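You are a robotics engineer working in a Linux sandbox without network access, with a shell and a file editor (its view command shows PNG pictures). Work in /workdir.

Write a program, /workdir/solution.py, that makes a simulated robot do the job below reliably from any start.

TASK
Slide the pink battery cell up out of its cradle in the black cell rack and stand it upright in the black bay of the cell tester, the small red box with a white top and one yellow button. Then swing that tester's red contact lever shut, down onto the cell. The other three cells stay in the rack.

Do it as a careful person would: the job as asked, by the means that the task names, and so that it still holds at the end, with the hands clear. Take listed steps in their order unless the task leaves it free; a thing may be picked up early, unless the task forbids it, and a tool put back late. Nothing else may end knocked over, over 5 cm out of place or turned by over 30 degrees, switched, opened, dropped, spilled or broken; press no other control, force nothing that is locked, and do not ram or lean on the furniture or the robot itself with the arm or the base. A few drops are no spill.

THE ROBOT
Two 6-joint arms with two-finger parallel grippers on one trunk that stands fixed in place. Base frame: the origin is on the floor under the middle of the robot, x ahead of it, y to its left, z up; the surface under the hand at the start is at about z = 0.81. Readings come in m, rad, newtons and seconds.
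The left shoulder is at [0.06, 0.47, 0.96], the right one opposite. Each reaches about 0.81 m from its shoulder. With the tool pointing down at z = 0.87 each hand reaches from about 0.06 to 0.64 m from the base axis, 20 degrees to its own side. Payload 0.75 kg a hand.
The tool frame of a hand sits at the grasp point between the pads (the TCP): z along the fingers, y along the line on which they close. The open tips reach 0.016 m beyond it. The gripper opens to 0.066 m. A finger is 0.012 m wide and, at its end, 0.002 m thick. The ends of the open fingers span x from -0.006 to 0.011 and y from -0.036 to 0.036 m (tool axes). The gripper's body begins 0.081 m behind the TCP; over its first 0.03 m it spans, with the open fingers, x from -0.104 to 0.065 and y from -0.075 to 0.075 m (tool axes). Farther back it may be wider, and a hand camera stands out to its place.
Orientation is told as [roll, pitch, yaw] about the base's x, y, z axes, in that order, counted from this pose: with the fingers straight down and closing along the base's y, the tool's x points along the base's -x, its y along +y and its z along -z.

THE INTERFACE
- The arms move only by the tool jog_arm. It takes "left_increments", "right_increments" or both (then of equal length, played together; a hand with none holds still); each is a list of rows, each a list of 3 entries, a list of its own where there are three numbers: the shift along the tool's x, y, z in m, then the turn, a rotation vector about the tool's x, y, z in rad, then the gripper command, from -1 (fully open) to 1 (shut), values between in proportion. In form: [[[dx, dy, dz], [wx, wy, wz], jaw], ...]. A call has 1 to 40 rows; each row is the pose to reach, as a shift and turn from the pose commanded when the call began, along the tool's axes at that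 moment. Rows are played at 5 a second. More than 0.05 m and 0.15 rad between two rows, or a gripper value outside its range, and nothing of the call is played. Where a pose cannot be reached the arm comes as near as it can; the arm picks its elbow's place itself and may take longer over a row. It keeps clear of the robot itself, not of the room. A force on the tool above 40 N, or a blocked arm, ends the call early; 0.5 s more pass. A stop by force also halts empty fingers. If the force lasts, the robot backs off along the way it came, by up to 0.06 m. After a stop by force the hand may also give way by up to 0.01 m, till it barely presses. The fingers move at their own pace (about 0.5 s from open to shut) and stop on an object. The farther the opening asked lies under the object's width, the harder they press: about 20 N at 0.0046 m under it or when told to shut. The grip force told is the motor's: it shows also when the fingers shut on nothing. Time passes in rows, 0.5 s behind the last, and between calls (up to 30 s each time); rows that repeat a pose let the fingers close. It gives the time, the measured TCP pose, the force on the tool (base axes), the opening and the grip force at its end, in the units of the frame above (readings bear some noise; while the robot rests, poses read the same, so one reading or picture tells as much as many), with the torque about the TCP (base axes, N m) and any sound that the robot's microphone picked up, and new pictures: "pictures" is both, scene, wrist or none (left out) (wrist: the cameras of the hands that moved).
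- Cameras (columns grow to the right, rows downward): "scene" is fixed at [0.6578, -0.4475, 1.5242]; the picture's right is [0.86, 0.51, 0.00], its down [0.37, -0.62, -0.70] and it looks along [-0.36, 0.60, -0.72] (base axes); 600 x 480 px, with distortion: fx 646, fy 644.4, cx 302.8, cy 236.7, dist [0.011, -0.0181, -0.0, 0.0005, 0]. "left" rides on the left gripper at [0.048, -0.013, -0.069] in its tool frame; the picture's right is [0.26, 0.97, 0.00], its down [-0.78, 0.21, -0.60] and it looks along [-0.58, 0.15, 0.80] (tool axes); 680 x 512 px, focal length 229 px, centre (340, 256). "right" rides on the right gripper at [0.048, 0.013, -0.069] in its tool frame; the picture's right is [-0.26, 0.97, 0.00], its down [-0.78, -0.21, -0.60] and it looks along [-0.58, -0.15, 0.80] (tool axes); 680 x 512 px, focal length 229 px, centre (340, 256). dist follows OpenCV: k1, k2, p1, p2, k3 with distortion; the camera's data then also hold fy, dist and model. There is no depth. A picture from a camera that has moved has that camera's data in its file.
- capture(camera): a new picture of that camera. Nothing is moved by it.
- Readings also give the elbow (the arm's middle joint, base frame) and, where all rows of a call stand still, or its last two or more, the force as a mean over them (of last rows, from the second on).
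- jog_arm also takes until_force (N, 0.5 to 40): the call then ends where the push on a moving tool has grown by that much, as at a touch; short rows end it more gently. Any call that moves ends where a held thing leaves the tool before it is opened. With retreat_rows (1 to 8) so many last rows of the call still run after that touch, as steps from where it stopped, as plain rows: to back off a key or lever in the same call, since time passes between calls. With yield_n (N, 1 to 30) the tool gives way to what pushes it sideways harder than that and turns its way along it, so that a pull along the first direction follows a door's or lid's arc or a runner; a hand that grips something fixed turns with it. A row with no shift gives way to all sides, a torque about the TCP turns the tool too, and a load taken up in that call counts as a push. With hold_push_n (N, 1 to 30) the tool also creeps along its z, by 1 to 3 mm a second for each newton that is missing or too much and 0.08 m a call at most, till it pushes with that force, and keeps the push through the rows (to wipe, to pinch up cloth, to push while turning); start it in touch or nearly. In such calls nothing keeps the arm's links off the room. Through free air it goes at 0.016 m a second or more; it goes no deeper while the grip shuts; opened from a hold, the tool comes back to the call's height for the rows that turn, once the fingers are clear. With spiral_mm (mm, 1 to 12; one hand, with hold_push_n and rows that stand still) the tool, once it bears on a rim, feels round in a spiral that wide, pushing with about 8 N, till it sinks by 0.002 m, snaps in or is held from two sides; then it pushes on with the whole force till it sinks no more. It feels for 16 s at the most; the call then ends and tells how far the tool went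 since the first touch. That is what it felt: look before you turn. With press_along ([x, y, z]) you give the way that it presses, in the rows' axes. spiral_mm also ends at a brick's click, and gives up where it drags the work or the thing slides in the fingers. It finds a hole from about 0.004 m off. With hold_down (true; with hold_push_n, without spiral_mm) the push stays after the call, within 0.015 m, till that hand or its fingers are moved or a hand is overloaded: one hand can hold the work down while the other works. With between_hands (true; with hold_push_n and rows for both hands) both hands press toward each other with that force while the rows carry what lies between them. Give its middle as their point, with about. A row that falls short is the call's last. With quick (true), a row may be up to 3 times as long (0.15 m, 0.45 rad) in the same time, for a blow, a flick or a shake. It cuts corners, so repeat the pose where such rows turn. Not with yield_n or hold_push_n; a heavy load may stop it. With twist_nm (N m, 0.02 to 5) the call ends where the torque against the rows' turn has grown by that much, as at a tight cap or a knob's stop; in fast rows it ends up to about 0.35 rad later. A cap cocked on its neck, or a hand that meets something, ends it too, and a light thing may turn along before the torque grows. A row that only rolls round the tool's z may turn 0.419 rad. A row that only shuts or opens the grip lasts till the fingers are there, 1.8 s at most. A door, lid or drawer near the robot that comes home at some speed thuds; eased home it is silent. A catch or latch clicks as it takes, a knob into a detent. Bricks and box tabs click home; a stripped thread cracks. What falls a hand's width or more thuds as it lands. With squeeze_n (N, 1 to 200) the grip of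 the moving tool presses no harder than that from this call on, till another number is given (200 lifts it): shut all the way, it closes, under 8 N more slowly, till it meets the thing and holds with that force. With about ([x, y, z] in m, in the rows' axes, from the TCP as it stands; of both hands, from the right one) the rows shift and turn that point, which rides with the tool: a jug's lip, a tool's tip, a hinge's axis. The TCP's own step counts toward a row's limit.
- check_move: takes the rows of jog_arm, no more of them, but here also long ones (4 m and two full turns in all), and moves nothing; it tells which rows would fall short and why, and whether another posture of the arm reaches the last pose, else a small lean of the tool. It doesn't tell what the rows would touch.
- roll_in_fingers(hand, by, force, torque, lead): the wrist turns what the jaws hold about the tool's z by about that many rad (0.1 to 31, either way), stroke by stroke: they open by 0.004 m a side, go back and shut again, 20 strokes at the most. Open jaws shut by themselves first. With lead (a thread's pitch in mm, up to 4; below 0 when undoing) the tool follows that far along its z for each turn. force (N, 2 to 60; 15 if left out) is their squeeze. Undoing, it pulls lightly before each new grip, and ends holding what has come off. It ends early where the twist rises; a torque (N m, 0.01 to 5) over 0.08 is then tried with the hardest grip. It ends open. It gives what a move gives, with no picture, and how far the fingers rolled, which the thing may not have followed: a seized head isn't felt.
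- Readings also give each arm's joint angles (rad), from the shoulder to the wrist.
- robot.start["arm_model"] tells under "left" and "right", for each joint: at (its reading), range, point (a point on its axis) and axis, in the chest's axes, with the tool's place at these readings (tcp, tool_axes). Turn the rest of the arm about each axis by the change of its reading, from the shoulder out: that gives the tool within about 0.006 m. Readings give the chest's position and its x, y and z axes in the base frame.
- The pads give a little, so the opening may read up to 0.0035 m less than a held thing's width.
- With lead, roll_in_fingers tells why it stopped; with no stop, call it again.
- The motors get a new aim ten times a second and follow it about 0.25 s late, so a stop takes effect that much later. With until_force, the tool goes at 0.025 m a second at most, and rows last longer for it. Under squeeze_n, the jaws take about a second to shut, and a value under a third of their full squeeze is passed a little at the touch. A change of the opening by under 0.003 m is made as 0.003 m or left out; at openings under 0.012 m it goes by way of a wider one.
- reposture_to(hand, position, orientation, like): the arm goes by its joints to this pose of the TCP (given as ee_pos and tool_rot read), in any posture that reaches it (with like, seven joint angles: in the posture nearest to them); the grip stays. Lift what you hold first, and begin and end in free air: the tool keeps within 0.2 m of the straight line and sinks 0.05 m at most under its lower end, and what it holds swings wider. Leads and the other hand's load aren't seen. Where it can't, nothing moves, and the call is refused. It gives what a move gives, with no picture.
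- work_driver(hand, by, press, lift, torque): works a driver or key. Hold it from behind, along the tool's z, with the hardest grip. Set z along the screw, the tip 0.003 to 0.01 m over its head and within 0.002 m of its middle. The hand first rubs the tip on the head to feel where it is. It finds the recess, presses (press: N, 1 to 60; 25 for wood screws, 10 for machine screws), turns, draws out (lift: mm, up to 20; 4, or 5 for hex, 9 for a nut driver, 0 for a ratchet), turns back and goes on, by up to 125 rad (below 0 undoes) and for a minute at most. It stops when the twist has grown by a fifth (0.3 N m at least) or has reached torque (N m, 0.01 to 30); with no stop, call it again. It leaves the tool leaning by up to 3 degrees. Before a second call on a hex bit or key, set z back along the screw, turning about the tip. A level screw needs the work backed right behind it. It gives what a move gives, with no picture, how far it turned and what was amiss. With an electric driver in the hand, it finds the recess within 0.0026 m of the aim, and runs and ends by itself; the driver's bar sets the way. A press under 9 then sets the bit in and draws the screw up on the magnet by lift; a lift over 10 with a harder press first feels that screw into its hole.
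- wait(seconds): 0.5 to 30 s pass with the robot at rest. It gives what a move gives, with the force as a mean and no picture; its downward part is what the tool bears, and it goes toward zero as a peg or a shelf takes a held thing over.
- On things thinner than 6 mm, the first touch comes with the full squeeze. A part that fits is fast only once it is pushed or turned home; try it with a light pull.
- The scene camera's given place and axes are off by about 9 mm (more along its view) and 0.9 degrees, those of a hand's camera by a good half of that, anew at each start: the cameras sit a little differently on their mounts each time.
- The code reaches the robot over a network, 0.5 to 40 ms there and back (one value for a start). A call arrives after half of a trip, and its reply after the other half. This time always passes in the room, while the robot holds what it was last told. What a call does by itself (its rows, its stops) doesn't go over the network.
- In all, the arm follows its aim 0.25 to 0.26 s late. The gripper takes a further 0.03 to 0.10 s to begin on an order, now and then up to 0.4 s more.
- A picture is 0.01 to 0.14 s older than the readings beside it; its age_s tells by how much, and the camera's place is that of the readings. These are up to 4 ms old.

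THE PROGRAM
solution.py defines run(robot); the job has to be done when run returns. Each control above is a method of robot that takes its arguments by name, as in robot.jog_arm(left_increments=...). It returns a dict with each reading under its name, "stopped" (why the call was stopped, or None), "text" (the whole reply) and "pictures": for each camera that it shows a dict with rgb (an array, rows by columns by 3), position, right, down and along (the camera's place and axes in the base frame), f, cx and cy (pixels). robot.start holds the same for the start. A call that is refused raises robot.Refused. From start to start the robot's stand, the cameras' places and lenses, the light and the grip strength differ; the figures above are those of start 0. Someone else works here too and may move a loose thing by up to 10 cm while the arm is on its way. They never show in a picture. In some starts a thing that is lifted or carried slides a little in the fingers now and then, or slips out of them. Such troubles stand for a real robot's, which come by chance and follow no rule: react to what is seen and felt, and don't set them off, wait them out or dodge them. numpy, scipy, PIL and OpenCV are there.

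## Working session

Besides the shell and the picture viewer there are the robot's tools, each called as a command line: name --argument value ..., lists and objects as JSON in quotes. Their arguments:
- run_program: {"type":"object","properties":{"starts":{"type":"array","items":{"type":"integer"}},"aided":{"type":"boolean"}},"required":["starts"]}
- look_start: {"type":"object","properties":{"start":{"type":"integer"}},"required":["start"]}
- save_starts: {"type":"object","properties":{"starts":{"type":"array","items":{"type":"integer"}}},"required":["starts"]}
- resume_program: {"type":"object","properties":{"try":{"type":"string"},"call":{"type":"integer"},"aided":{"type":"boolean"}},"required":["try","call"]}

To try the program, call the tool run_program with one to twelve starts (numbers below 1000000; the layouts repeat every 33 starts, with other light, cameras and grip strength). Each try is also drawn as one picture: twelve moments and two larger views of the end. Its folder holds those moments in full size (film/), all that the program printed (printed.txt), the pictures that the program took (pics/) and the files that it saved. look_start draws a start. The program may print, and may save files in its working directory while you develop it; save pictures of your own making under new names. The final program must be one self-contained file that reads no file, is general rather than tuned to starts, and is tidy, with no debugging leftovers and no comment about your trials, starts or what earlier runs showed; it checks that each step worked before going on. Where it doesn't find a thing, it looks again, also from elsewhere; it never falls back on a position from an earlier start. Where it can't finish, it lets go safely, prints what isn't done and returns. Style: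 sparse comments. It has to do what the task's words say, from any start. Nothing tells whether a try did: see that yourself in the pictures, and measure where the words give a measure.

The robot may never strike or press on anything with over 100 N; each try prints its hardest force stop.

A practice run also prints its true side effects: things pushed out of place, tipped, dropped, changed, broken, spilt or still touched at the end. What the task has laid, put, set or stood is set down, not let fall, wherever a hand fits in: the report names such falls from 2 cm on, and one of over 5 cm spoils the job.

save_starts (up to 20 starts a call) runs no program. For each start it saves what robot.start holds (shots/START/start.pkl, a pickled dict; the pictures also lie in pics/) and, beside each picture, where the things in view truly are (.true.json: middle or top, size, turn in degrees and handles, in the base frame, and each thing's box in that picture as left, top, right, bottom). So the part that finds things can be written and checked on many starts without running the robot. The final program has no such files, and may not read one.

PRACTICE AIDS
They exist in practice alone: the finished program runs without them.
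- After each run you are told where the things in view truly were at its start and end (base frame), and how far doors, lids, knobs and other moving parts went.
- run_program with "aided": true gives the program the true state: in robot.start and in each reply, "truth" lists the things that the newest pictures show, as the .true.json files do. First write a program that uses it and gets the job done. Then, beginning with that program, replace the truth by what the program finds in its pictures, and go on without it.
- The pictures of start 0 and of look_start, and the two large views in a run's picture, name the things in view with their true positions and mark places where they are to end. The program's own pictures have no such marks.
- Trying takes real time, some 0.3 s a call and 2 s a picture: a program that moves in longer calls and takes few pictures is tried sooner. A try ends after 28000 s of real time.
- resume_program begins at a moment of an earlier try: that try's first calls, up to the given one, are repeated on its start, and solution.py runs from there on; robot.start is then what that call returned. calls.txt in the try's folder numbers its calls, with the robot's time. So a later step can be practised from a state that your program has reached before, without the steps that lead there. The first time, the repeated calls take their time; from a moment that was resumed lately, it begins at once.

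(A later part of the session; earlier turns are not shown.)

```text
truly, at the start (base frame, m): battery cell middle [0.522, 0.18, 0.849], turned -90.0 degrees; cell tester bay top [0.535, 0.028, 0.841], turned -90.0 degrees; cell tester bay contact lever middle [0.535, 0.059, 0.93], turned to 95.0 degrees (shut 0.0, open 95.0); battery cell middle [0.522, 0.226, 0.849], turned -90.0 degrees; battery cell middle [0.522, 0.134, 0.849], turned -90.0 degrees; battery cell middle [0.578, 0.226, 0.849], turned -90.0 degrees; cell rack middle [0.55, 0.18, 0.823], turned -90.0 degrees; cell tester test button middle [0.54, -0.032, 0.843], slid to -0.0 (shut 0.0, open 0.003); second power console voltage knob middle [0.691, 0.32, 0.925], turned to -0.0 degrees (shut 0.0, open 228.0); clamp meter second range knob middle [0.525, -0.265, 0.854], turned to 0.0 degrees (shut 0.0, open 150.0); clamp meter middle [0.526, -0.267, 0.827], turned -168.0 degrees; cell tester middle [0.57, 0.0, 0.862], turned -90.0 degrees; second desk left drawer middle [0.482, 0.36, 0.691], slid to 0.0 (shut 0.0, open 0.32); second clamp meter jaw trigger middle [0.56, -0.311, 0.827], turned to -0.0 degrees (shut 0.0, open 28.0)
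truly, at the end (base frame, m): battery cell middle [0.536, 0.027, 0.873], turned -82.0 degrees; cell tester bay top [0.535, 0.028, 0.841], turned -90.0 degrees; cell tester bay contact lever middle [0.535, 0.035, 0.91], turned to 0.7 degrees (shut 0.0, open 95.0); clamp meter second range knob middle [0.525, -0.265, 0.854], turned to 0.0 degrees (shut 0.0, open 150.0); clamp meter middle [0.526, -0.267, 0.827], turned -168.0 degrees; battery cell middle [0.522, 0.227, 0.849], turned -90.0 degrees; second clamp meter jaw trigger middle [0.56, -0.311, 0.827], turned to -0.0 degrees (shut 0.0, open 28.0); battery cell middle [0.578, 0.227, 0.849], turned -90.0 degrees; battery cell middle [0.522, 0.135, 0.849], turned -90.0 degrees; cell rack middle [0.55, 0.181, 0.823], turned -90.0 degrees; second power console direct voltage knob middle [0.691, -0.29, 0.93], turned to 0.0 degrees (shut 0.0, open 240.0); second power console voltage knob middle [0.691, 0.32, 0.925], turned to -0.0 degrees (shut 0.0, open 228.0); second desk right drawer middle [0.482, -0.24, 0.691], slid to 0.0 (shut 0.0, open 0.32); second power console start button middle [0.695, 0.512, 0.89], slid to -0.0 (shut 0.0, open 0.003)
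truly, parts that move: cell tester bay contact lever turns from 0 (shut) to 95 (open) degrees: 95 at the start, 0.7 to 95 on the way, 0.7 at the end; cell tester test button slides from 0 (shut) to 3 (open) mm: -0 at the start, -0 to -0 on the way, -0 at the end; second power console voltage knob turns from 0 (shut) to 228 (open) degrees: -0 at the start, -0 to -0 on the way, -0 at the end; clamp meter second range knob turns from 0 (shut) to 150 (open) degrees: 0 at the start, 0 to 0 on the way, 0 at the end; second desk left drawer slides from 0 (shut) to 320 (open) mm: 0 at the start, 0 to 0 on the way, 0 at the end; second clamp meter jaw trigger turns from 0 (shut) to 28 (open) degrees: -0 at the start, -0 to -0 on the way, -0 at the end; second power console direct voltage knob turns from 0 (shut) to 240 (open) degrees: 0 at the start, 0 to 0 on the way, 0 at the end; second desk right drawer slides from 0 (shut) to 320 (open) mm: 0 at the start, 0 to 0 on the way, 0 at the end
Done: the pink cell stands in the bay and the lever is shut.

start 104: the program ran to its end; ended at 70 s after 54 calls; force stops 0; side effects: none; picture: runs/026_start104/film.png
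truly, at the start (base frame, m): battery cell middle [0.522, 0.13, 0.849], turned -90.0 degrees; cell tester bay top [0.535, -0.022, 0.841], turned -90.0 degrees; cell tester bay contact lever middle [0.535, 0.009, 0.93], turned to 95.0 degrees (shut 0.0, open 95.0); battery cell middle [0.522, 0.176, 0.849], turned -90.0 degrees; battery cell middle [0.522, 0.084, 0.849], turned -90.0 degrees; cell tester test button middle [0.54, -0.082, 0.843], slid to -0.0 (shut 0.0, open 0.003); battery cell middle [0.578, 0.176, 0.849], turned -90.0 degrees; cell rack middle [0.55, 0.13, 0.823], turned -90.0 degrees; clamp meter middle [0.526, -0.317, 0.827], turned -168.0 degrees; cell tester middle [0.57, -0.05, 0.862], turned -90.0 degrees; second clamp meter jaw trigger middle [0.56, -0.361, 0.827], turned to -0.0 degrees (shut 0.0, open 28.0); second power console voltage knob middle [0.691, 0.27, 0.925], turned to -0.0 degrees (shut 0.0, open 228.0); second power console direct current switch middle [0.695, -0.24, 0.91], turned to -7.0 degrees (shut -7.0, open 7.0); second desk left drawer middle [0.482, 0.31, 0.691], slid to 0.0 (shut 0.0, open 0.32); second desk right drawer middle [0.482, -0.29, 0.691], slid to 0.0 (shut 0.0, open 0.32); second power console direct voltage knob middle [0.691, -0.34, 0.93], turned to 0.0 degrees (shut 0.0, open 240.0)
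truly, at the end (base frame, m): battery cell middle [0.536, -0.023, 0.873], turned -90.0 degrees; cell tester bay top [0.535, -0.022, 0.841], turned -90.0 degrees; cell tester bay contact lever middle [0.535, -0.015, 0.91], turned to 0.7 degrees (shut 0.0, open 95.0); clamp meter second range knob middle [0.525, -0.315, 0.854], turned to 0.0 degrees (shut 0.0, open 150.0); clamp meter middle [0.526, -0.317, 0.827], turned -168.0 degrees; second clamp meter jaw trigger middle [0.56, -0.361, 0.827], turned to -0.0 degrees (shut 0.0, open 28.0); battery cell middle [0.522, 0.176, 0.849], turned -90.0 degrees; second power console direct voltage knob middle [0.691, -0.34, 0.93], turned to 0.0 degrees (shut 0.0, open 240.0); battery cell middle [0.578, 0.176, 0.849], turned -90.0 degrees; second power console voltage knob middle [0.691, 0.27, 0.925], turned to -0.0 degrees (shut 0.0, open 228.0); second desk right drawer middle [0.482, -0.29, 0.691], slid to 0.0 (shut 0.0, open 0.32); battery cell middle [0.522, 0.084, 0.849], turned -90.0 degrees; cell rack middle [0.55, 0.13, 0.823], turned -90.0 degrees; second power console direct current switch middle [0.695, -0.24, 0.91], turned to -7.0 degrees (shut -7.0, open 7.0); cell tester test button middle [0.54, -0.082, 0.843], slid to -0.0 (shut 0.0, open 0.003)
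truly, parts that move: cell tester bay contact lever turns from 0 (shut) to 95 (open) degrees: 95 at the start, 0.7 to 95 on the way, 0.7 at the end; cell tester test button slides from 0 (shut) to 3 (open) mm: -0 at the start, -0 to -0 on the way, -0 at the end; second clamp meter jaw trigger turns from 0 (shut) to 28 (open) degrees: -0 at the start, -0 to -0 on the way, -0 at the end; second power console voltage knob turns from 0 (shut) to 228 (open) degrees: -0 at the start, -0 to -0 on the way, -0 at the end; second power console direct current switch turns from -7 (shut) to 7 (open) degrees: -7 at the start, -7 to -7 on the way, -7 at the end; second desk left drawer slides from 0 (shut) to 320 (open) mm: 0 at the start, 0 to 0 on the way, 0 at the end; second desk right drawer slides from 0 (shut) to 320 (open) mm: 0 at the start, 0 to 0 on the way, 0 at the end; second power console direct voltage knob turns from 0 (shut) to 240 (open) degrees: 0 at the start, 0 to 0 on the way, 0 at the end
Done: the pink cell stands in the bay and the lever is shut.

start 105: the program ran to its end; ended at 71 s after 55 calls; force stops 0; side effects: none; picture: runs/026_start105/film.png
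truly, at the start (base frame, m): battery cell middle [0.522, 0.08, 0.849], turned -90.0 degrees; cell tester bay top [0.535, -0.072, 0.841], turned -90.0 degrees; cell tester bay contact lever middle [0.535, -0.041, 0.93], turned to 95.0 degrees (shut 0.0, open 95.0); battery cell middle [0.522, 0.126, 0.849], turned -90.0 degrees; battery cell middle [0.522, 0.034, 0.849], turned -90.0 degrees; battery cell middle [0.578, 0.126, 0.849], turned -90.0 degrees; cell rack middle [0.55, 0.08, 0.823], turned -90.0 degrees; cell tester test button middle [0.54, -0.132, 0.843], slid to -0.0 (shut 0.0, open 0.003); second power console voltage knob middle [0.691, 0.22, 0.925], turned to -0.0 degrees (shut 0.0, open 228.0); cell tester middle [0.57, -0.1, 0.862], turned -90.0 degrees; second desk left drawer middle [0.482, 0.26, 0.691], slid to 0.0 (shut 0.0, open 0.32); clamp meter second range knob middle [0.525, -0.365, 0.854], turned to 0.0 degrees (shut 0.0, open 150.0); clamp meter middle [0.526, -0.367, 0.827], turned -168.0 degrees; second logic module gate knob middle [0.73, 0.212, 1.23], turned to -0.0 degrees (shut 0.0, open 100.0)
truly, at the end (base frame, m): battery cell middle [0.534, -0.071, 0.873], turned -97.0 degrees; cell tester bay top [0.535, -0.072, 0.841], turned -90.0 degrees; cell tester bay contact lever middle [0.535, -0.065, 0.911], turned to 0.9 degrees (shut 0.0, open 95.0); clamp meter second range knob middle [0.525, -0.365, 0.854], turned to 0.0 degrees (shut 0.0, open 150.0); clamp meter middle [0.526, -0.367, 0.827], turned -168.0 degrees; second clamp meter jaw trigger middle [0.56, -0.411, 0.827], turned to -0.0 degrees (shut 0.0, open 28.0); battery cell middle [0.521, 0.125, 0.849], turned -90.0 degrees; second power console direct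 voltage knob middle [0.691, -0.39, 0.93], turned to 0.0 degrees (shut 0.0, open 240.0); cell tester test button middle [0.54, -0.132, 0.843], slid to -0.0 (shut 0.0, open 0.003); second desk right drawer middle [0.482, -0.34, 0.691], slid to 0.0 (shut 0.0, open 0.32); second power console start button middle [0.695, 0.412, 0.89], slid to -0.0 (shut 0.0, open 0.003); second power console direct current switch middle [0.695, -0.29, 0.91], turned to -7.0 degrees (shut -7.0, open 7.0); battery cell middle [0.577, 0.125, 0.849], turned -90.0 degrees; second desk left drawer middle [0.482, 0.26, 0.691], slid to 0.0 (shut 0.0, open 0.32); second power console voltage knob middle [0.691, 0.22, 0.925], turned to -0.0 degrees (shut 0.0, open 228.0)
truly, parts that move: cell tester bay contact lever turns from 0 (shut) to 95 (open) degrees: 95 at the start, 0.4 to 95 on the way, 0.9 at the end; cell tester test button slides from 0 (shut) to 3 (open) mm: -0 at the start, -0 to -0 on the way, -0 at the end; second power console voltage knob turns from 0 (shut) to 228 (open) degrees: -0 at the start, -0 to -0 on the way, -0 at the end; second desk left drawer slides from 0 (shut) to 320 (open) mm: 0 at the start, 0 to 0 on the way, 0 at the end; clamp meter second range knob turns from 0 (shut) to 150 (open) degrees: 0 at the start, 0 to 0 on the way, 0 at the end; second logic module gate knob turns from 0 (shut) to 100 (open) degrees: -0 at the start, -0 to -0 on the way, -0 at the end; second power console start button slides from 0 (shut) to 3 (open) mm: -0 at the start, -0 to -0 on the way, -0 at the end; second resistance box tens knob turns from 0 (shut) to 270 (open) degrees: 0 at the start, 0 to 0 on the way, 0 at the end
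Done: the pink cell stands in the bay and the lever is shut.

start 106: the program ran to its end; ended at 79 s after 63 calls; force stops 0; side effects: none; picture: runs/026_start106/film.png
truly, at the start (base frame, m): battery cell middle [0.522, 0.18, 0.849], turned -90.0 degrees; cell tester bay top [0.535, 0.028, 0.841], turned -90.0 degrees; cell tester bay contact lever middle [0.535, 0.059, 0.93], turned to 95.0 degrees (shut 0.0, open 95.0); cell tester test button middle [0.54, -0.032, 0.843], slid to -0.0 (shut 0.0, open 0.003); battery cell middle [0.522, 0.226, 0.849], turned -90.0 degrees; battery cell middle [0.522, 0.134, 0.849], turned -90.0 degrees; clamp meter second range knob middle [0.525, -0.265, 0.854], turned to 0.0 degrees (shut 0.0, open 150.0); clamp meter middle [0.526, -0.267, 0.827], turned -168.0 degrees; cell tester middle [0.57, 0.0, 0.862], turned -90.0 degrees; battery cell middle [0.578, 0.226, 0.849], turned -90.0 degrees; cell rack middle [0.55, 0.18, 0.823], turned -90.0 degrees; second clamp meter jaw trigger middle [0.56, -0.311, 0.827], turned to -0.0 degrees (shut 0.0, open 28.0); second desk right drawer middle [0.482, -0.24, 0.691], slid to 0.0 (shut 0.0, open 0.32)
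truly, at the end (base frame, m): battery cell middle [0.534, 0.029, 0.873], turned -76.0 degrees; cell tester bay top [0.535, 0.028, 0.841], turned -90.0 degrees; cell tester bay contact lever middle [0.535, 0.035, 0.911], turned to 0.8 degrees (shut 0.0, open 95.0); clamp meter second range knob middle [0.525, -0.265, 0.854], turned to 0.0 degrees (shut 0.0, open 150.0); battery cell middle [0.522, 0.226, 0.849], turned -90.0 degrees; clamp meter middle [0.526, -0.267, 0.827], turned -168.0 degrees; second clamp meter jaw trigger middle [0.56, -0.311, 0.827], turned to -0.0 degrees (shut 0.0, open 28.0); battery cell middle [0.578, 0.226, 0.849], turned -90.0 degrees; battery cell middle [0.522, 0.134, 0.849], turned -90.0 degrees; cell rack middle [0.55, 0.18, 0.823], turned -90.0 degrees; second power console voltage knob middle [0.691, 0.32, 0.925], turned to -0.0 degrees (shut 0.0, open 228.0); second power console direct voltage knob middle [0.691, -0.29, 0.93], turned to 0.0 degrees (shut 0.0, open 240.0); second desk right drawer middle [0.482, -0.24, 0.691], slid to 0.0 (shut 0.0, open 0.32); second power console start button middle [0.695, 0.512, 0.89], slid to -0.0 (shut 0.0, open 0.003)
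truly, parts that move: cell tester bay contact lever turns from 0 (shut) to 95 (open) degrees: 95 at the start, 0.6 to 95 on the way, 0.8 at the end; cell tester test button slides from 0 (shut) to 3 (open) mm: -0 at the start, -0 to -0 on the way, -0 at the end; clamp meter second range knob turns from 0 (shut) to 150 (open) degrees: 0 at the start, 0 to 0 on the way, 0 at the end; second clamp meter jaw trigger turns from 0 (shut) to 28 (open) degrees: -0 at the start, -0 to -0 on the way, -0 at the end; second desk right drawer slides from 0 (shut) to 320 (open) mm: 0 at the start, 0 to 0 on the way, 0 at the end; second power console direct voltage knob turns from 0 (shut) to 240 (open) degrees: 0 at the start, 0 to 0 on the way, 0 at the end; second power console voltage knob turns from 0 (shut) to 228 (open) degrees: -0 at the start, -0 to -0 on the way, -0 at the end; second desk left drawer slides from 0 (shut) to 320 (open) mm: 0 at the start, 0 to 0 on the way, 0 at the end
Done: the pink cell stands in the bay and the lever is shut.

start 107: the program ran to its end; ended at 69 s after 52 calls; force stops 0; side effects: none; picture: runs/026_start107/film.png
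truly, at the start (base frame, m): battery cell middle [0.522, 0.13, 0.849], turned -90.0 degrees; cell tester bay top [0.535, -0.022, 0.841], turned -90.0 degrees; cell tester bay contact lever middle [0.535, 0.009, 0.93], turned to 95.0 degrees (shut 0.0, open 95.0); battery cell middle [0.522, 0.176, 0.849], turned -90.0 degrees; battery cell middle [0.522, 0.084, 0.849], turned -90.0 degrees; cell rack middle [0.55, 0.13, 0.823], turned -90.0 degrees; battery cell middle [0.578, 0.176, 0.849], turned -90.0 degrees; cell tester test button middle [0.54, -0.082, 0.843], slid to -0.0 (shut 0.0, open 0.003); cell tester middle [0.57, -0.05, 0.862], turned -90.0 degrees; clamp meter second range knob middle [0.525, -0.315, 0.854], turned to 0.0 degrees (shut 0.0, open 150.0); clamp meter middle [0.526, -0.317, 0.827], turned -168.0 degrees; second power console voltage knob middle [0.691, 0.27, 0.925], turned to -0.0 degrees (shut 0.0, open 228.0); second desk left drawer middle [0.482, 0.31, 0.691], slid to 0.0 (shut 0.0, open 0.32)
truly, at the end (base frame, m): battery cell middle [0.535, -0.022, 0.873], turned -95.0 degrees; cell tester bay top [0.535, -0.022, 0.841], turned -90.0 degrees; cell tester bay contact lever middle [0.535, -0.015, 0.91], turned to 0.7 degrees (shut 0.0, open 95.0); clamp meter second range knob middle [0.525, -0.315, 0.854], turned to 0.0 degrees (shut 0.0, open 150.0); clamp meter middle [0.526, -0.317, 0.827], turned -168.0 degrees; second clamp meter jaw trigger middle [0.56, -0.361, 0.827], turned to -0.0 degrees (shut 0.0, open 28.0); battery cell middle [0.522, 0.176, 0.849], turned -90.0 degrees; battery cell middle [0.578, 0.176, 0.849], turned -90.0 degrees; second power console direct voltage knob middle [0.691, -0.34, 0.93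], turned to 0.0 degrees (shut 0.0, open 240.0); second power console voltage knob middle [0.691, 0.27, 0.925], turned to -0.0 degrees (shut 0.0, open 228.0); battery cell middle [0.522, 0.084, 0.849], turned -90.0 degrees; cell rack middle [0.55, 0.13, 0.823], turned -90.0 degrees; second desk right drawer middle [0.482, -0.29, 0.691], slid to 0.0 (shut 0.0, open 0.32); second power console start button middle [0.695, 0.462, 0.89], slid to -0.0 (shut 0.0, open 0.003); second power console direct current switch middle [0.695, -0.24, 0.91], turned to -7.0 degrees (shut -7.0, open 7.0); cell tester test button middle [0.54, -0.082, 0.843], slid to -0.0 (shut 0.0, open 0.003)
truly, parts that move: cell tester bay contact lever turns from 0 (shut) to 95 (open) degrees: 95 at the start, 0.7 to 95 on the way, 0.7 at the end; cell tester test button slides from 0 (shut) to 3 (open) mm: -0 at the start, -0 to -0 on the way, -0 at the end; clamp meter second range knob turns from 0 (shut) to 150 (open) degrees: 0 at the start, 0 to 0 on the way, 0 at the end; second power console voltage knob turns from 0 (shut) to 228 (open) degrees: -0 at the start, -0 to -0 on the way, -0 at the end; second desk left drawer slides from 0 (shut) to 320 (open) mm: 0 at the start, 0 to 0 on the way, 0 at the end; second clamp meter jaw trigger turns from 0 (shut) to 28 (open) degrees: -0 at the start, -0 to -0 on the way, -0 at the end; second power console direct voltage knob turns from 0 (shut) to 240 (open) degrees: 0 at the start, 0 to 0 on the way, 0 at the end; second desk right drawer slides from 0 (shut) to 320 (open) mm: 0 at the start, 0 to 0 on the way, 0 at the end
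Done: the pink cell stands in the bay and the lever is shut.

start 108: the program ran to its end; ended at 80 s after 63 calls; force stops 0; side effects: none; picture: runs/026_start108/film.png
truly, at the start (base frame, m): battery cell middle [0.522, 0.08, 0.849], turned -90.0 degrees; cell tester bay top [0.535, -0.072, 0.841], turned -90.0 degrees; cell tester bay contact lever middle [0.535, -0.041, 0.93], turned to 95.0 degrees (shut 0.0, open 95.0); battery cell middle [0.522, 0.126, 0.849], turned -90.0 degrees; battery cell middle [0.522, 0.034, 0.849], turned -90.0 degrees; cell tester test button middle [0.54, -0.132, 0.843], slid to -0.0 (shut 0.0, open 0.003); battery cell middle [0.578, 0.126, 0.849], turned -90.0 degrees; cell rack middle [0.55, 0.08, 0.823], turned -90.0 degrees; cell tester middle [0.57, -0.1, 0.862], turned -90.0 degrees; clamp meter middle [0.526, -0.367, 0.827], turned -168.0 degrees; clamp meter second range knob middle [0.525, -0.365, 0.854], turned to 0.0 degrees (shut 0.0, open 150.0); second power console voltage knob middle [0.691, 0.22, 0.925], turned to -0.0 degrees (shut 0.0, open 228.0); second desk left drawer middle [0.482, 0.26, 0.691], slid to 0.0 (shut 0.0, open 0.32); second power console direct current switch middle [0.695, -0.29, 0.91], turned to -7.0 degrees (shut -7.0, open 7.0); second clamp meter jaw trigger middle [0.56, -0.411, 0.827], turned to -0.0 degrees (shut 0.0, open 28.0); second desk right drawer middle [0.482, -0.34, 0.691], slid to 0.0 (shut 0.0, open 0.32)
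truly, at the end (base frame, m): battery cell middle [0.533, -0.075, 0.873], turned -98.0 degrees; cell tester bay top [0.534, -0.074, 0.841], turned -89.0 degrees; cell tester bay contact lever middle [0.534, -0.067, 0.91], turned to 0.7 degrees (shut 0.0, open 95.0); clamp meter second range knob middle [0.525, -0.365, 0.854], turned to 0.0 degrees (shut 0.0, open 150.0); clamp meter middle [0.526, -0.367, 0.827], turned -168.0 degrees; second clamp meter jaw trigger middle [0.56, -0.411, 0.827], turned to -0.0 degrees (shut 0.0, open 28.0); battery cell middle [0.522, 0.125, 0.849], turned -90.0 degrees; second power console direct voltage knob middle [0.691, -0.39, 0.93], turned to 0.0 degrees (shut 0.0, open 240.0); cell tester test button middle [0.54, -0.134, 0.843], slid to -0.0 (shut 0.0, open 0.003); second desk right drawer middle [0.482, -0.34, 0.691], slid to 0.0 (shut 0.0, open 0.32); second power console direct current switch middle [0.695, -0.29, 0.91], turned to -7.0 degrees (shut -7.0, open 7.0); second power console emergency stop button middle [0.67, 0.535, 0.89], slid to 0.0 (shut 0.0, open 0.008); battery cell middle [0.578, 0.125, 0.849], turned -90.0 degrees; second power console voltage knob middle [0.691, 0.22, 0.925], turned to -0.0 degrees (shut 0.0, open 228.0); second desk left drawer middle [0.482, 0.26, 0.691], slid to 0.0 (shut 0.0, open 0.32)
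truly, parts that move: cell tester bay contact lever turns from 0 (shut) to 95 (open) degrees: 95 at the start, 0.6 to 95 on the way, 0.7 at the end; cell tester test button slides from 0 (shut) to 3 (open) mm: -0 at the start, -0 to -0 on the way, -0 at the end; clamp meter second range knob turns from 0 (shut) to 150 (open) degrees: 0 at the start, 0 to 0 on the way, 0 at the end; second power console voltage knob turns from 0 (shut) to 228 (open) degrees: -0 at the start, -0 to -0 on the way, -0 at the end; second desk left drawer slides from 0 (shut) to 320 (open) mm: 0 at the start, 0 to 0 on the way, 0 at the end; second power console direct current switch turns from -7 (shut) to 7 (open) degrees: -7 at the start, -7 to -7 on the way, -7 at the end; second clamp meter jaw trigger turns from 0 (shut) to 28 (open) degrees: -0 at the start, -0 to -0 on the way, -0 at the end; second desk right drawer slides from 0 (shut) to 320 (open) mm: 0 at the start, 0 to 0 on the way, 0 at the end
Done: the pink cell stands in the bay and the lever is shut.

start 109: the program ran to its end; ended at 202 s after 133 calls; force stops 0; side effects: none; picture: runs/026_start109/film.png
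truly, at the start (base frame, m): battery cell middle [0.522, 0.18, 0.849], turned -90.0 degrees; cell tester bay top [0.535, 0.028, 0.841], turned -90.0 degrees; cell tester bay contact lever middle [0.535, 0.059, 0.93], turned to 95.0 degrees (shut 0.0, open 95.0); battery cell middle [0.522, 0.226, 0.849], turned -90.0 degrees; battery cell middle [0.522, 0.134, 0.849], turned -90.0 degrees; battery cell middle [0.578, 0.226, 0.849], turned -90.0 degrees; cell rack middle [0.55, 0.18, 0.823], turned -90.0 degrees; cell tester test button middle [0.54, -0.032, 0.843], slid to -0.0 (shut 0.0, open 0.003); second power console voltage knob middle [0.691, 0.32, 0.925], turned to -0.0 degrees (shut 0.0, open 228.0); cell tester middle [0.57, 0.0, 0.862], turned -90.0 degrees; clamp meter second range knob middle [0.525, -0.265, 0.854], turned to 0.0 degrees (shut 0.0, open 150.0); clamp meter middle [0.526, -0.267, 0.827], turned -168.0 degrees; second desk left drawer middle [0.482, 0.36, 0.691], slid to 0.0 (shut 0.0, open 0.32)
truly, at the end (base frame, m): battery cell middle [0.536, 0.029, 0.873], turned -150.0 degrees; cell tester bay top [0.536, 0.028, 0.841], turned -90.0 degrees; cell tester bay contact lever middle [0.536, 0.035, 0.911], turned to 0.8 degrees (shut 0.0, open 95.0); clamp meter second range knob middle [0.525, -0.265, 0.854], turned to 0.0 degrees (shut 0.0, open 150.0); battery cell middle [0.522, 0.226, 0.849], turned -90.0 degrees; clamp meter middle [0.526, -0.267, 0.827], turned -168.0 degrees; second clamp meter jaw trigger middle [0.56, -0.311, 0.827], turned to -0.0 degrees (shut 0.0, open 28.0); battery cell middle [0.578, 0.226, 0.849], turned -90.0 degrees; battery cell middle [0.522, 0.134, 0.849], turned -90.0 degrees; cell rack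 middle [0.55, 0.18, 0.823], turned -90.0 degrees; second power console direct voltage knob middle [0.691, -0.29, 0.93], turned to 0.0 degrees (shut 0.0, open 240.0); second desk right drawer middle [0.482, -0.24, 0.691], slid to 0.0 (shut 0.0, open 0.32)
truly, parts that move: cell tester bay contact lever turns from 0 (shut) to 95 (open) degrees: 95 at the start, 0.4 to 95 on the way, 0.8 at the end; cell tester test button slides from 0 (shut) to 3 (open) mm: -0 at the start, -0 to -0 on the way, -0 at the end; second power console voltage knob turns from 0 (shut) to 228 (open) degrees: -0 at the start, -0 to -0 on the way, -0 at the end; clamp meter second range knob turns from 0 (shut) to 150 (open) degrees: 0 at the start, 0 to 0 on the way, 0 at the end; second desk left drawer slides from 0 (shut) to 320 (open) mm: 0 at the start, 0 to 0 on the way, 0 at the end; second clamp meter jaw trigger turns from 0 (shut) to 28 (open) degrees: -0 at the start, -0 to -0 on the way, -0 at the end; second power console direct voltage knob turns from 0 (shut) to 240 (open) degrees: 0 at the start, 0 to 0 on the way, 0 at the end; second desk right drawer slides from 0 (shut) to 320 (open) mm: 0 at the start, 0 to 0 on the way, 0 at the end
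Trying again: the left arm: stopped in row 11 (left hand): the held thing left the tool; the commanded pose is now the measured one.
Trying again: no grip on the cell suits the bay.
Done: the pink cell stands in the bay and the lever is shut.

start 110: the program ran to its end; ended at 79 s after 65 calls; force stops 0; side effects: none; picture: runs/026_start110/film.png
truly, at the start (base frame, m): battery cell middle [0.522, 0.13, 0.849], turned -90.0 degrees; cell tester bay top [0.535, -0.022, 0.841], turned -90.0 degrees; cell tester bay contact lever middle [0.535, 0.009, 0.93], turned to 95.0 degrees (shut 0.0, open 95.0); cell tester test button middle [0.54, -0.082, 0.843], slid to -0.0 (shut 0.0, open 0.003); clamp meter second range knob middle [0.525, -0.315, 0.854], turned to 0.0 degrees (shut 0.0, open 150.0); battery cell middle [0.522, 0.176, 0.849], turned -90.0 degrees; clamp meter middle [0.526, -0.317, 0.827], turned -168.0 degrees; cell tester middle [0.57, -0.05, 0.862], turned -90.0 degrees; battery cell middle [0.522, 0.084, 0.849], turned -90.0 degrees; battery cell middle [0.578, 0.176, 0.849], turned -90.0 degrees; cell rack middle [0.55, 0.13, 0.823], turned -90.0 degrees; second clamp meter jaw trigger middle [0.56, -0.361, 0.827], turned to -0.0 degrees (shut 0.0, open 28.0); second power console direct current switch middle [0.695, -0.24, 0.91], turned to -7.0 degrees (shut -7.0, open 7.0); second desk right drawer middle [0.482, -0.29, 0.691], slid to 0.0 (shut 0.0, open 0.32); second power console voltage knob middle [0.691, 0.27, 0.925], turned to -0.0 degrees (shut 0.0, open 228.0); second power console direct voltage knob middle [0.691, -0.34, 0.93], turned to 0.0 degrees (shut 0.0, open 240.0)
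truly, at the end (base frame, m): battery cell middle [0.534, -0.023, 0.873], turned -91.0 degrees; cell tester bay top [0.535, -0.022, 0.841], turned -90.0 degrees; cell tester bay contact lever middle [0.535, -0.015, 0.91], turned to 0.7 degrees (shut 0.0, open 95.0); clamp meter second range knob middle [0.525, -0.315, 0.854], turned to 0.0 degrees (shut 0.0, open 150.0); clamp meter middle [0.526, -0.317, 0.827], turned -168.0 degrees; second clamp meter jaw trigger middle [0.56, -0.361, 0.827], turned to -0.0 degrees (shut 0.0, open 28.0); battery cell middle [0.522, 0.176, 0.849], turned -90.0 degrees; second power console direct voltage knob middle [0.691, -0.34, 0.93], turned to 0.0 degrees (shut 0.0, open 240.0); battery cell middle [0.578, 0.176, 0.849], turned -90.0 degrees; second power console voltage knob middle [0.691, 0.27, 0.925], turned to -0.0 degrees (shut 0.0, open 228.0); second desk right drawer middle [0.482, -0.29, 0.691], slid to 0.0 (shut 0.0, open 0.32); second desk left drawer middle [0.482, 0.31, 0.691], slid to 0.0 (shut 0.0, open 0.32); battery cell middle [0.522, 0.084, 0.849], turned -90.0 degrees; second power console start button middle [0.695, 0.462, 0.89], slid to -0.0 (shut 0.0, open 0.003); cell rack middle [0.55, 0.13, 0.823], turned -90.0 degrees; second power console direct current switch middle [0.695, -0.24, 0.91], turned to -7.0 degrees (shut -7.0, open 7.0)
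truly, parts that move: cell tester bay contact lever turns from 0 (shut) to 95 (open) degrees: 95 at the start, 0.7 to 95 on the way, 0.7 at the end; cell tester test button slides from 0 (shut) to 3 (open) mm: -0 at the start, -0 to -0 on the way, -0 at the end; clamp meter second range knob turns from 0 (shut) to 150 (open) degrees: 0 at the start, 0 to 0 on the way, 0 at the end; second clamp meter jaw trigger turns from 0 (shut) to 28 (open) degrees: -0 at the start, -0 to -0 on the way, -0 at the end; second power console direct current switch turns from -7 (shut) to 7 (open) degrees: -7 at the start, -7 to -7 on the way, -7 at the end; second desk right drawer slides from 0 (shut) to 320 (open) mm: 0 at the start, 0 to 0 on the way, 0 at the end; second power console voltage knob turns from 0 (shut) to 228 (open) degrees: -0 at the start, -0 to -0 on the way, -0 at the end; second power console direct voltage knob turns from 0 (shut) to 240 (open) degrees: 0 at the start, 0 to 0 on the way, 0 at the end
Done: the pink cell stands in the bay and the lever is shut.

start 111: the program ran to its end; ended at 114 s after 77 calls; force stops 0; side effects: none; picture: runs/026_start111/film.png
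truly, at the start (base frame, m): battery cell middle [0.522, 0.08, 0.849], turned -90.0 degrees; cell tester bay top [0.535, -0.072, 0.841], turned -90.0 degrees; cell tester bay contact lever middle [0.535, -0.041, 0.93], turned to 95.0 degrees (shut 0.0, open 95.0); cell tester test button middle [0.54, -0.132, 0.843], slid to -0.0 (shut 0.0, open 0.003); clamp meter second range knob middle [0.525, -0.365, 0.854], turned to 0.0 degrees (shut 0.0, open 150.0); clamp meter middle [0.526, -0.367, 0.827], turned -168.0 degrees; cell tester middle [0.57, -0.1, 0.862], turned -90.0 degrees; battery cell middle [0.522, 0.034, 0.849], turned -90.0 degrees; second clamp meter jaw trigger middle [0.56, -0.411, 0.827], turned to -0.0 degrees (shut 0.0, open 28.0); second power console direct current switch middle [0.695, -0.29, 0.91], turned to -7.0 degrees (shut -7.0, open 7.0); second power console direct voltage knob middle [0.691, -0.39, 0.93], turned to 0.0 degrees (shut 0.0, open 240.0); second desk right drawer middle [0.482, -0.34, 0.691], slid to 0.0 (shut 0.0, open 0.32); second power console emergency stop button middle [0.67, 0.535, 0.89], slid to 0.0 (shut 0.0, open 0.008); cell rack middle [0.55, 0.08, 0.823], turned -90.0 degrees; second voltmeter input switch middle [0.734, -0.218, 1.245], turned to -7.0 degrees (shut -7.0, open 7.0); battery cell middle [0.522, 0.126, 0.849], turned -90.0 degrees
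truly, at the end (base frame, m): battery cell middle [0.535, -0.072, 0.873], turned -90.0 degrees; cell tester bay top [0.535, -0.072, 0.841], turned -90.0 degrees; cell tester bay contact lever middle [0.535, -0.065, 0.91], turned to 0.7 degrees (shut 0.0, open 95.0); clamp meter second range knob middle [0.525, -0.365, 0.854], turned to 0.0 degrees (shut 0.0, open 150.0); clamp meter middle [0.526, -0.367, 0.827], turned -168.0 degrees; second clamp meter jaw trigger middle [0.56, -0.411, 0.827], turned to -0.0 degrees (shut 0.0, open 28.0); battery cell middle [0.521, 0.122, 0.849], turned -89.0 degrees; second power console direct voltage knob middle [0.691, -0.39, 0.93], turned to 0.0 degrees (shut 0.0, open 240.0); cell tester test button middle [0.54, -0.132, 0.843], slid to -0.0 (shut 0.0, open 0.003); second desk right drawer middle [0.482, -0.34, 0.691], slid to 0.0 (shut 0.0, open 0.32); second power console start button middle [0.695, 0.412, 0.89], slid to -0.0 (shut 0.0, open 0.003); second power console direct current switch middle [0.695, -0.29, 0.91], turned to -7.0 degrees (shut -7.0, open 7.0); second power console emergency stop button middle [0.67, 0.535, 0.89], slid to 0.0 (shut 0.0, open 0.008); battery cell middle [0.577, 0.123, 0.849], turned -89.0 degrees; second power console stop button middle [0.695, 0.47, 0.89], slid to -0.0 (shut 0.0, open 0.003); second power console voltage knob middle [0.691, 0.22, 0.925], turned to -0.0 degrees (shut 0.0, open 228.0)
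truly, parts that move: cell tester bay contact lever turns from 0 (shut) to 95 (open) degrees: 95 at the start, 0.5 to 95 on the way, 0.7 at the end; cell tester test button slides from 0 (shut) to 3 (open) mm: -0 at the start, -0 to -0 on the way, -0 at the end; clamp meter second range knob turns from 0 (shut) to 150 (open) degrees: 0 at the start, 0 to 0 on the way, 0 at the end; second clamp meter jaw trigger turns from 0 (shut) to 28 (open) degrees: -0 at the start, -0 to -0 on the way, -0 at the end; second power console direct current switch turns from -7 (shut) to 7 (open) degrees: -7 at the start, -7 to -7 on the way, -7 at the end; second power console direct voltage knob turns from 0 (shut) to 240 (open) degrees: 0 at the start, 0 to 0 on the way, 0 at the end; second desk right drawer slides from 0 (shut) to 320 (open) mm: 0 at the start, 0 to 0 on the way, 0 at the end; second power console emergency stop button slides from 0 (shut) to 8 (open) mm: 0 at the start, 0 to 0 on the way, 0 at the end
Trying again: the cell slid in the fingers.
Done: the pink cell stands in the bay and the lever is shut.
```

View /workdir/runs/026_start109/film.png

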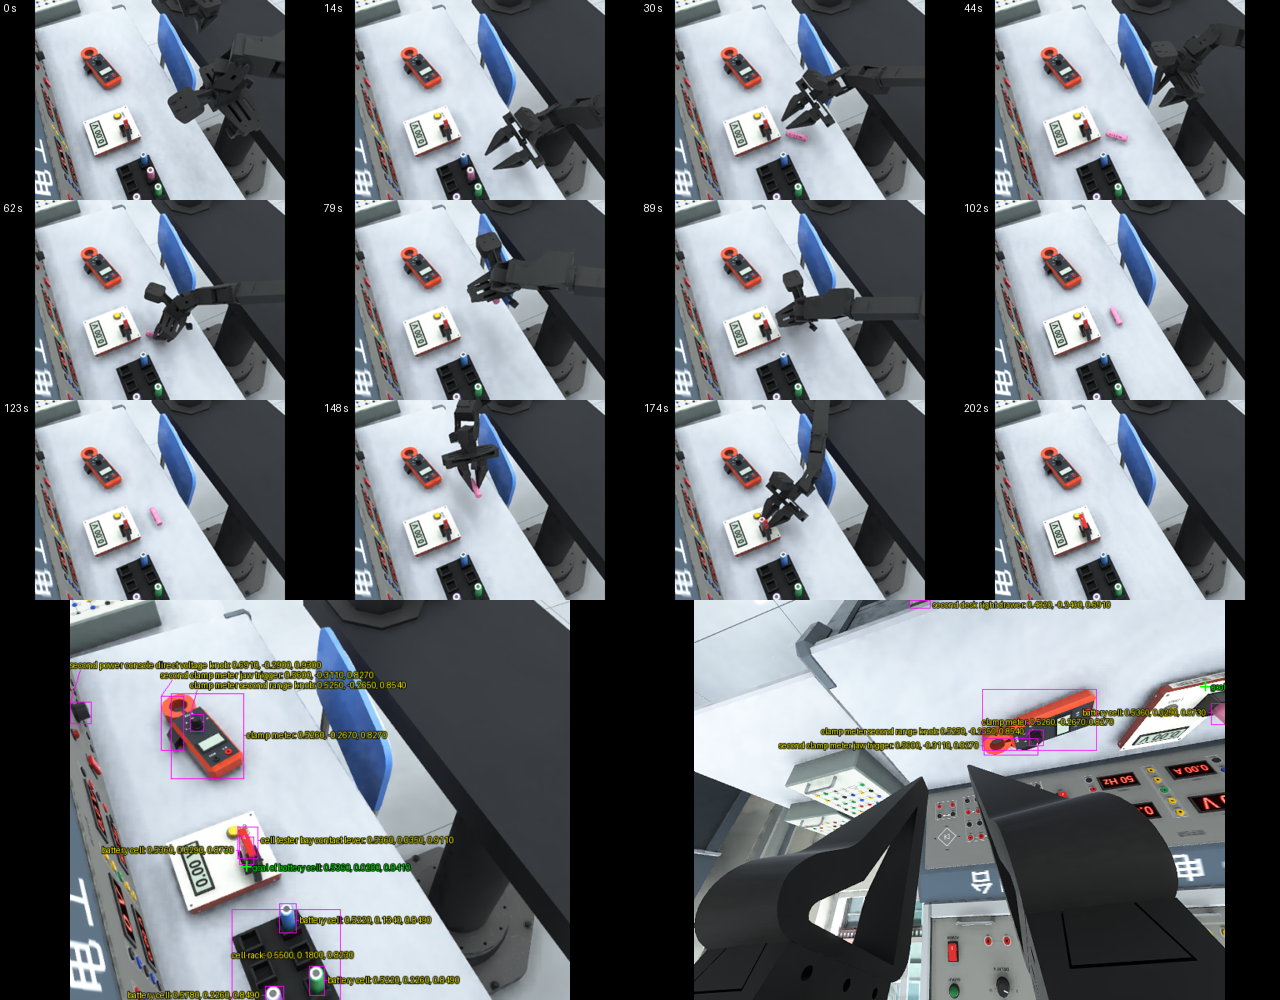

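View /workdir/runs/026_start102/film.png

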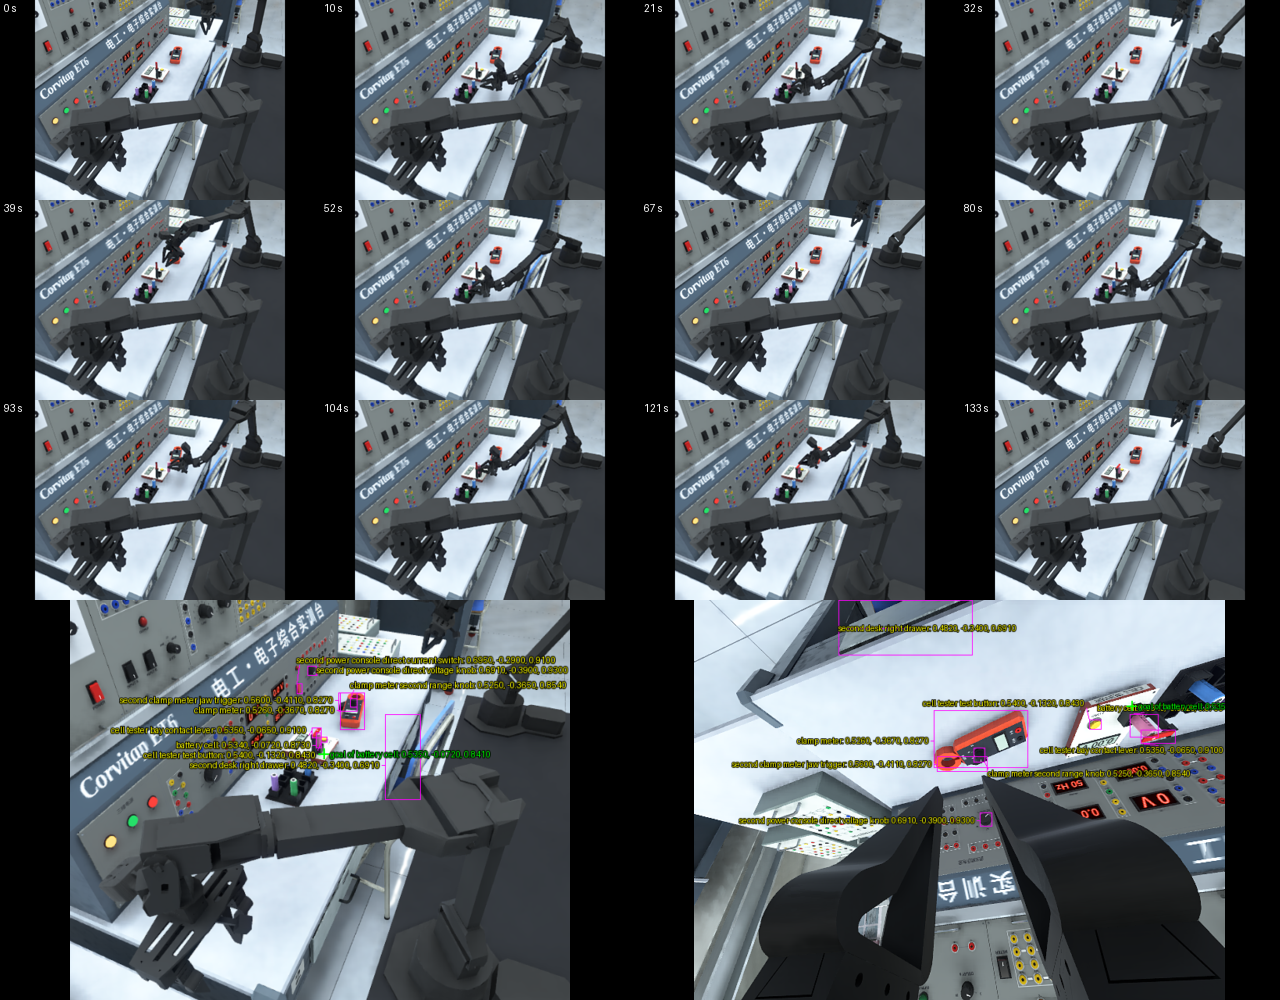

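```bash
cd /workdir; ls runs/026_start109 runs/026_start109/film; ls runs/026_start109/pics | wc -l; cat runs/026_start109/calls.txt | cut -c1-170 | sed -n 10,50p; cat dev/ends.py
```

```text
runs/026_start109:
calls.txt
film
film.png
pics
printed.txt
solution.py

runs/026_start109/film:
00_0s.png
01_14s.png
02_30s.png
03_44s.png
04_62s.png
05_79s.png
06_89s.png
07_102s.png
08_123s.png
09_148s.png
10_174s.png
11_202s.png
72
10 16.4 s capture
11 18.1 s jog_arm
12 18.2 s capture
13 19.5 s jog_arm
14 20.8 s jog_arm
15 23.2 s jog_arm
16 23.2 s capture
17 25.1 s jog_arm
18 25.1 s capture
19 28.8 s jog_arm
20 30.2 s jog_arm
21 32.7 s jog_arm
22 34.2 s jog_arm
23 38.4 s jog_arm
24 38.4 s capture
25 44.0 s jog_arm
26 44.0 s capture
27 48.4 s jog_arm
28 50.1 s jog_arm
29 50.1 s capture
30 51.9 s jog_arm
31 56.7 s jog_arm
32 58.8 s jog_arm
33 58.9 s capture
34 60.7 s jog_arm
35 60.7 s capture
36 62.5 s jog_arm
37 63.6 s jog_arm
38 64.8 s jog_arm
39 64.8 s capture
40 66.0 s jog_arm
41 67.1 s jog_arm
42 68.3 s jog_arm
43 69.6 s jog_arm
44 71.5 s jog_arm
45 71.6 s capture
46 73.5 s jog_arm
47 75.3 s jog_arm
48 78.7 s jog_arm
49 78.7 s capture
50 81.6 s jog_arm
import sys;sys.path.insert(0,'/workdir/dev')
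from show import *
ims=[];lab=[]
for a in sys.argv[1:]:
    run,ns=a.split(':')
    L=load(run)
    for n in map(int,ns.split(',')):
        v=View(pic(L,n));p=patches(v.pink)
        if not p: continue
        lo,hi=p[0].min(0),p[0].max(0);c=(lo+hi)//2;r=int(max(hi-lo)*.7)+6
        im=np.pad(np.uint8(v.rgb),((r,r),(r,r),(0,0)))[c[1]:c[1]+2*r,c[0]:c[0]+2*r]
        ims.append(cv2.resize(im,(250,250),interpolation=cv2.INTER_CUBIC));lab.append(f'{run[-6:]} {n}')
sheet(ims,'/tmp/s.png',cols=5,labels=lab)
```

```bash
cd /workdir; ls runs/026_start109/pics | tail -24; python3 - <<'E'
import glob,cv2,numpy as np
ims=[]
for s in range(100,112):
    fs=sorted(f for f in glob.glob(f'runs/026_start{s}/pics/*.png') if 'scene' not in f)
    im=cv2.imread(fs[-1])[60:400,150:530]
    im=cv2.resize(im,(320,286)); cv2.putText(im,str(s),(5,20),0,.7,(0,0,255),2); ims.append(im)
cv2.imwrite('/tmp/s.png',np.vstack([np.hstack(ims[i:i+4]) for i in (0,4,8)]))
E
```

```text
100_right.json
100_right.png
102_right.json
102_right.png
105_right.json
105_right.png
112_right.json
112_right.png
116_right.json
116_right.png
119_right.json
119_right.png
122_right.json
122_right.png
133_right.json
133_right.png
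145_right.json
145_right.png
148_right.json
148_right.png
150_right.json
150_right.png
156_right.json
156_right.png
```

View /tmp/s.png

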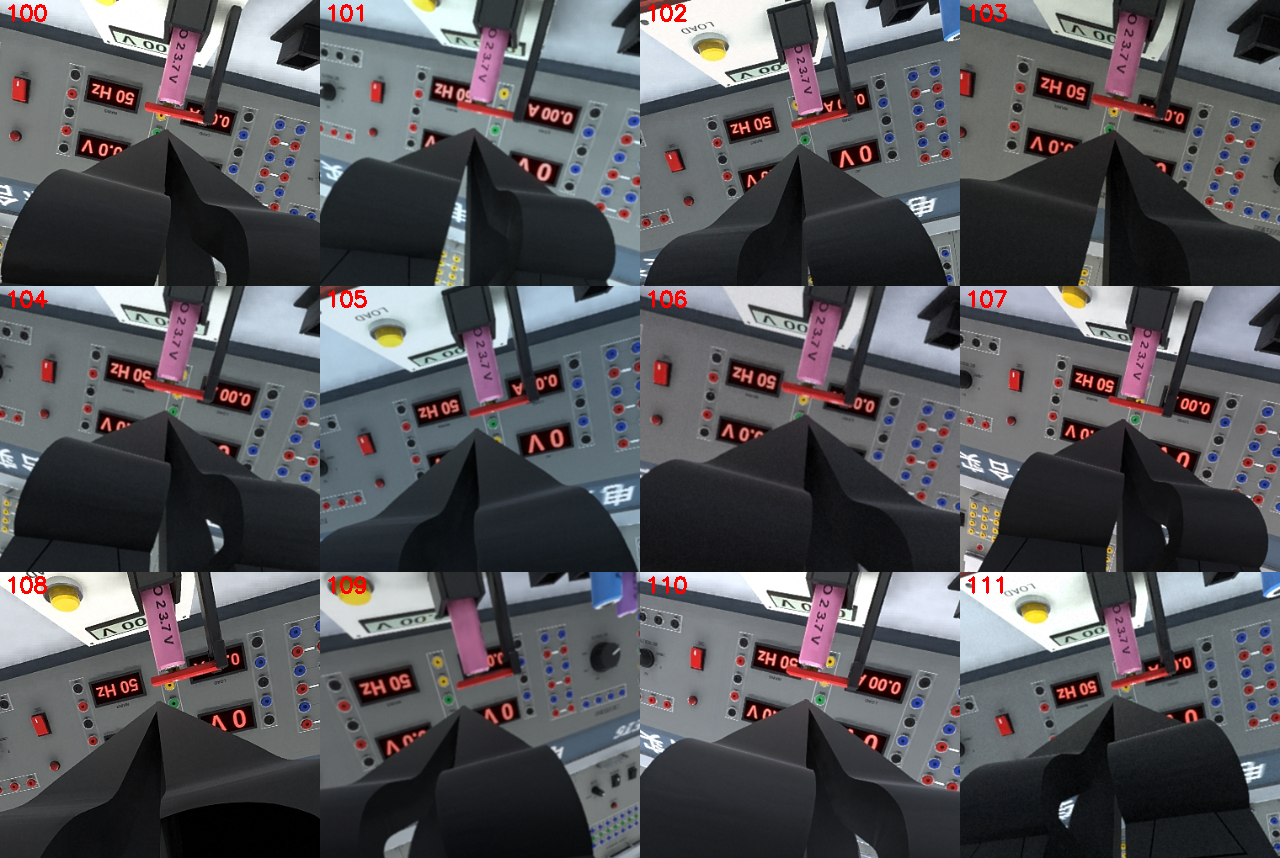

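```bash
cd /workdir; python3 - <<'E'
import glob,cv2,numpy as np
ims=[]
for n in ('102','105','112','145','148','150'):
    im=cv2.imread(f'runs/026_start109/pics/{n}_right.png')[100:360,210:470]
    im=cv2.resize(im,(400,400),interpolation=cv2.INTER_CUBIC); cv2.putText(im,n,(5,20),0,.7,(0,0,255),2); ims.append(im)
cv2.imwrite('/tmp/s.png',np.vstack([np.hstack(ims[i:i+3]) for i in (0,3)]))
E
```

```text
(no output)
```

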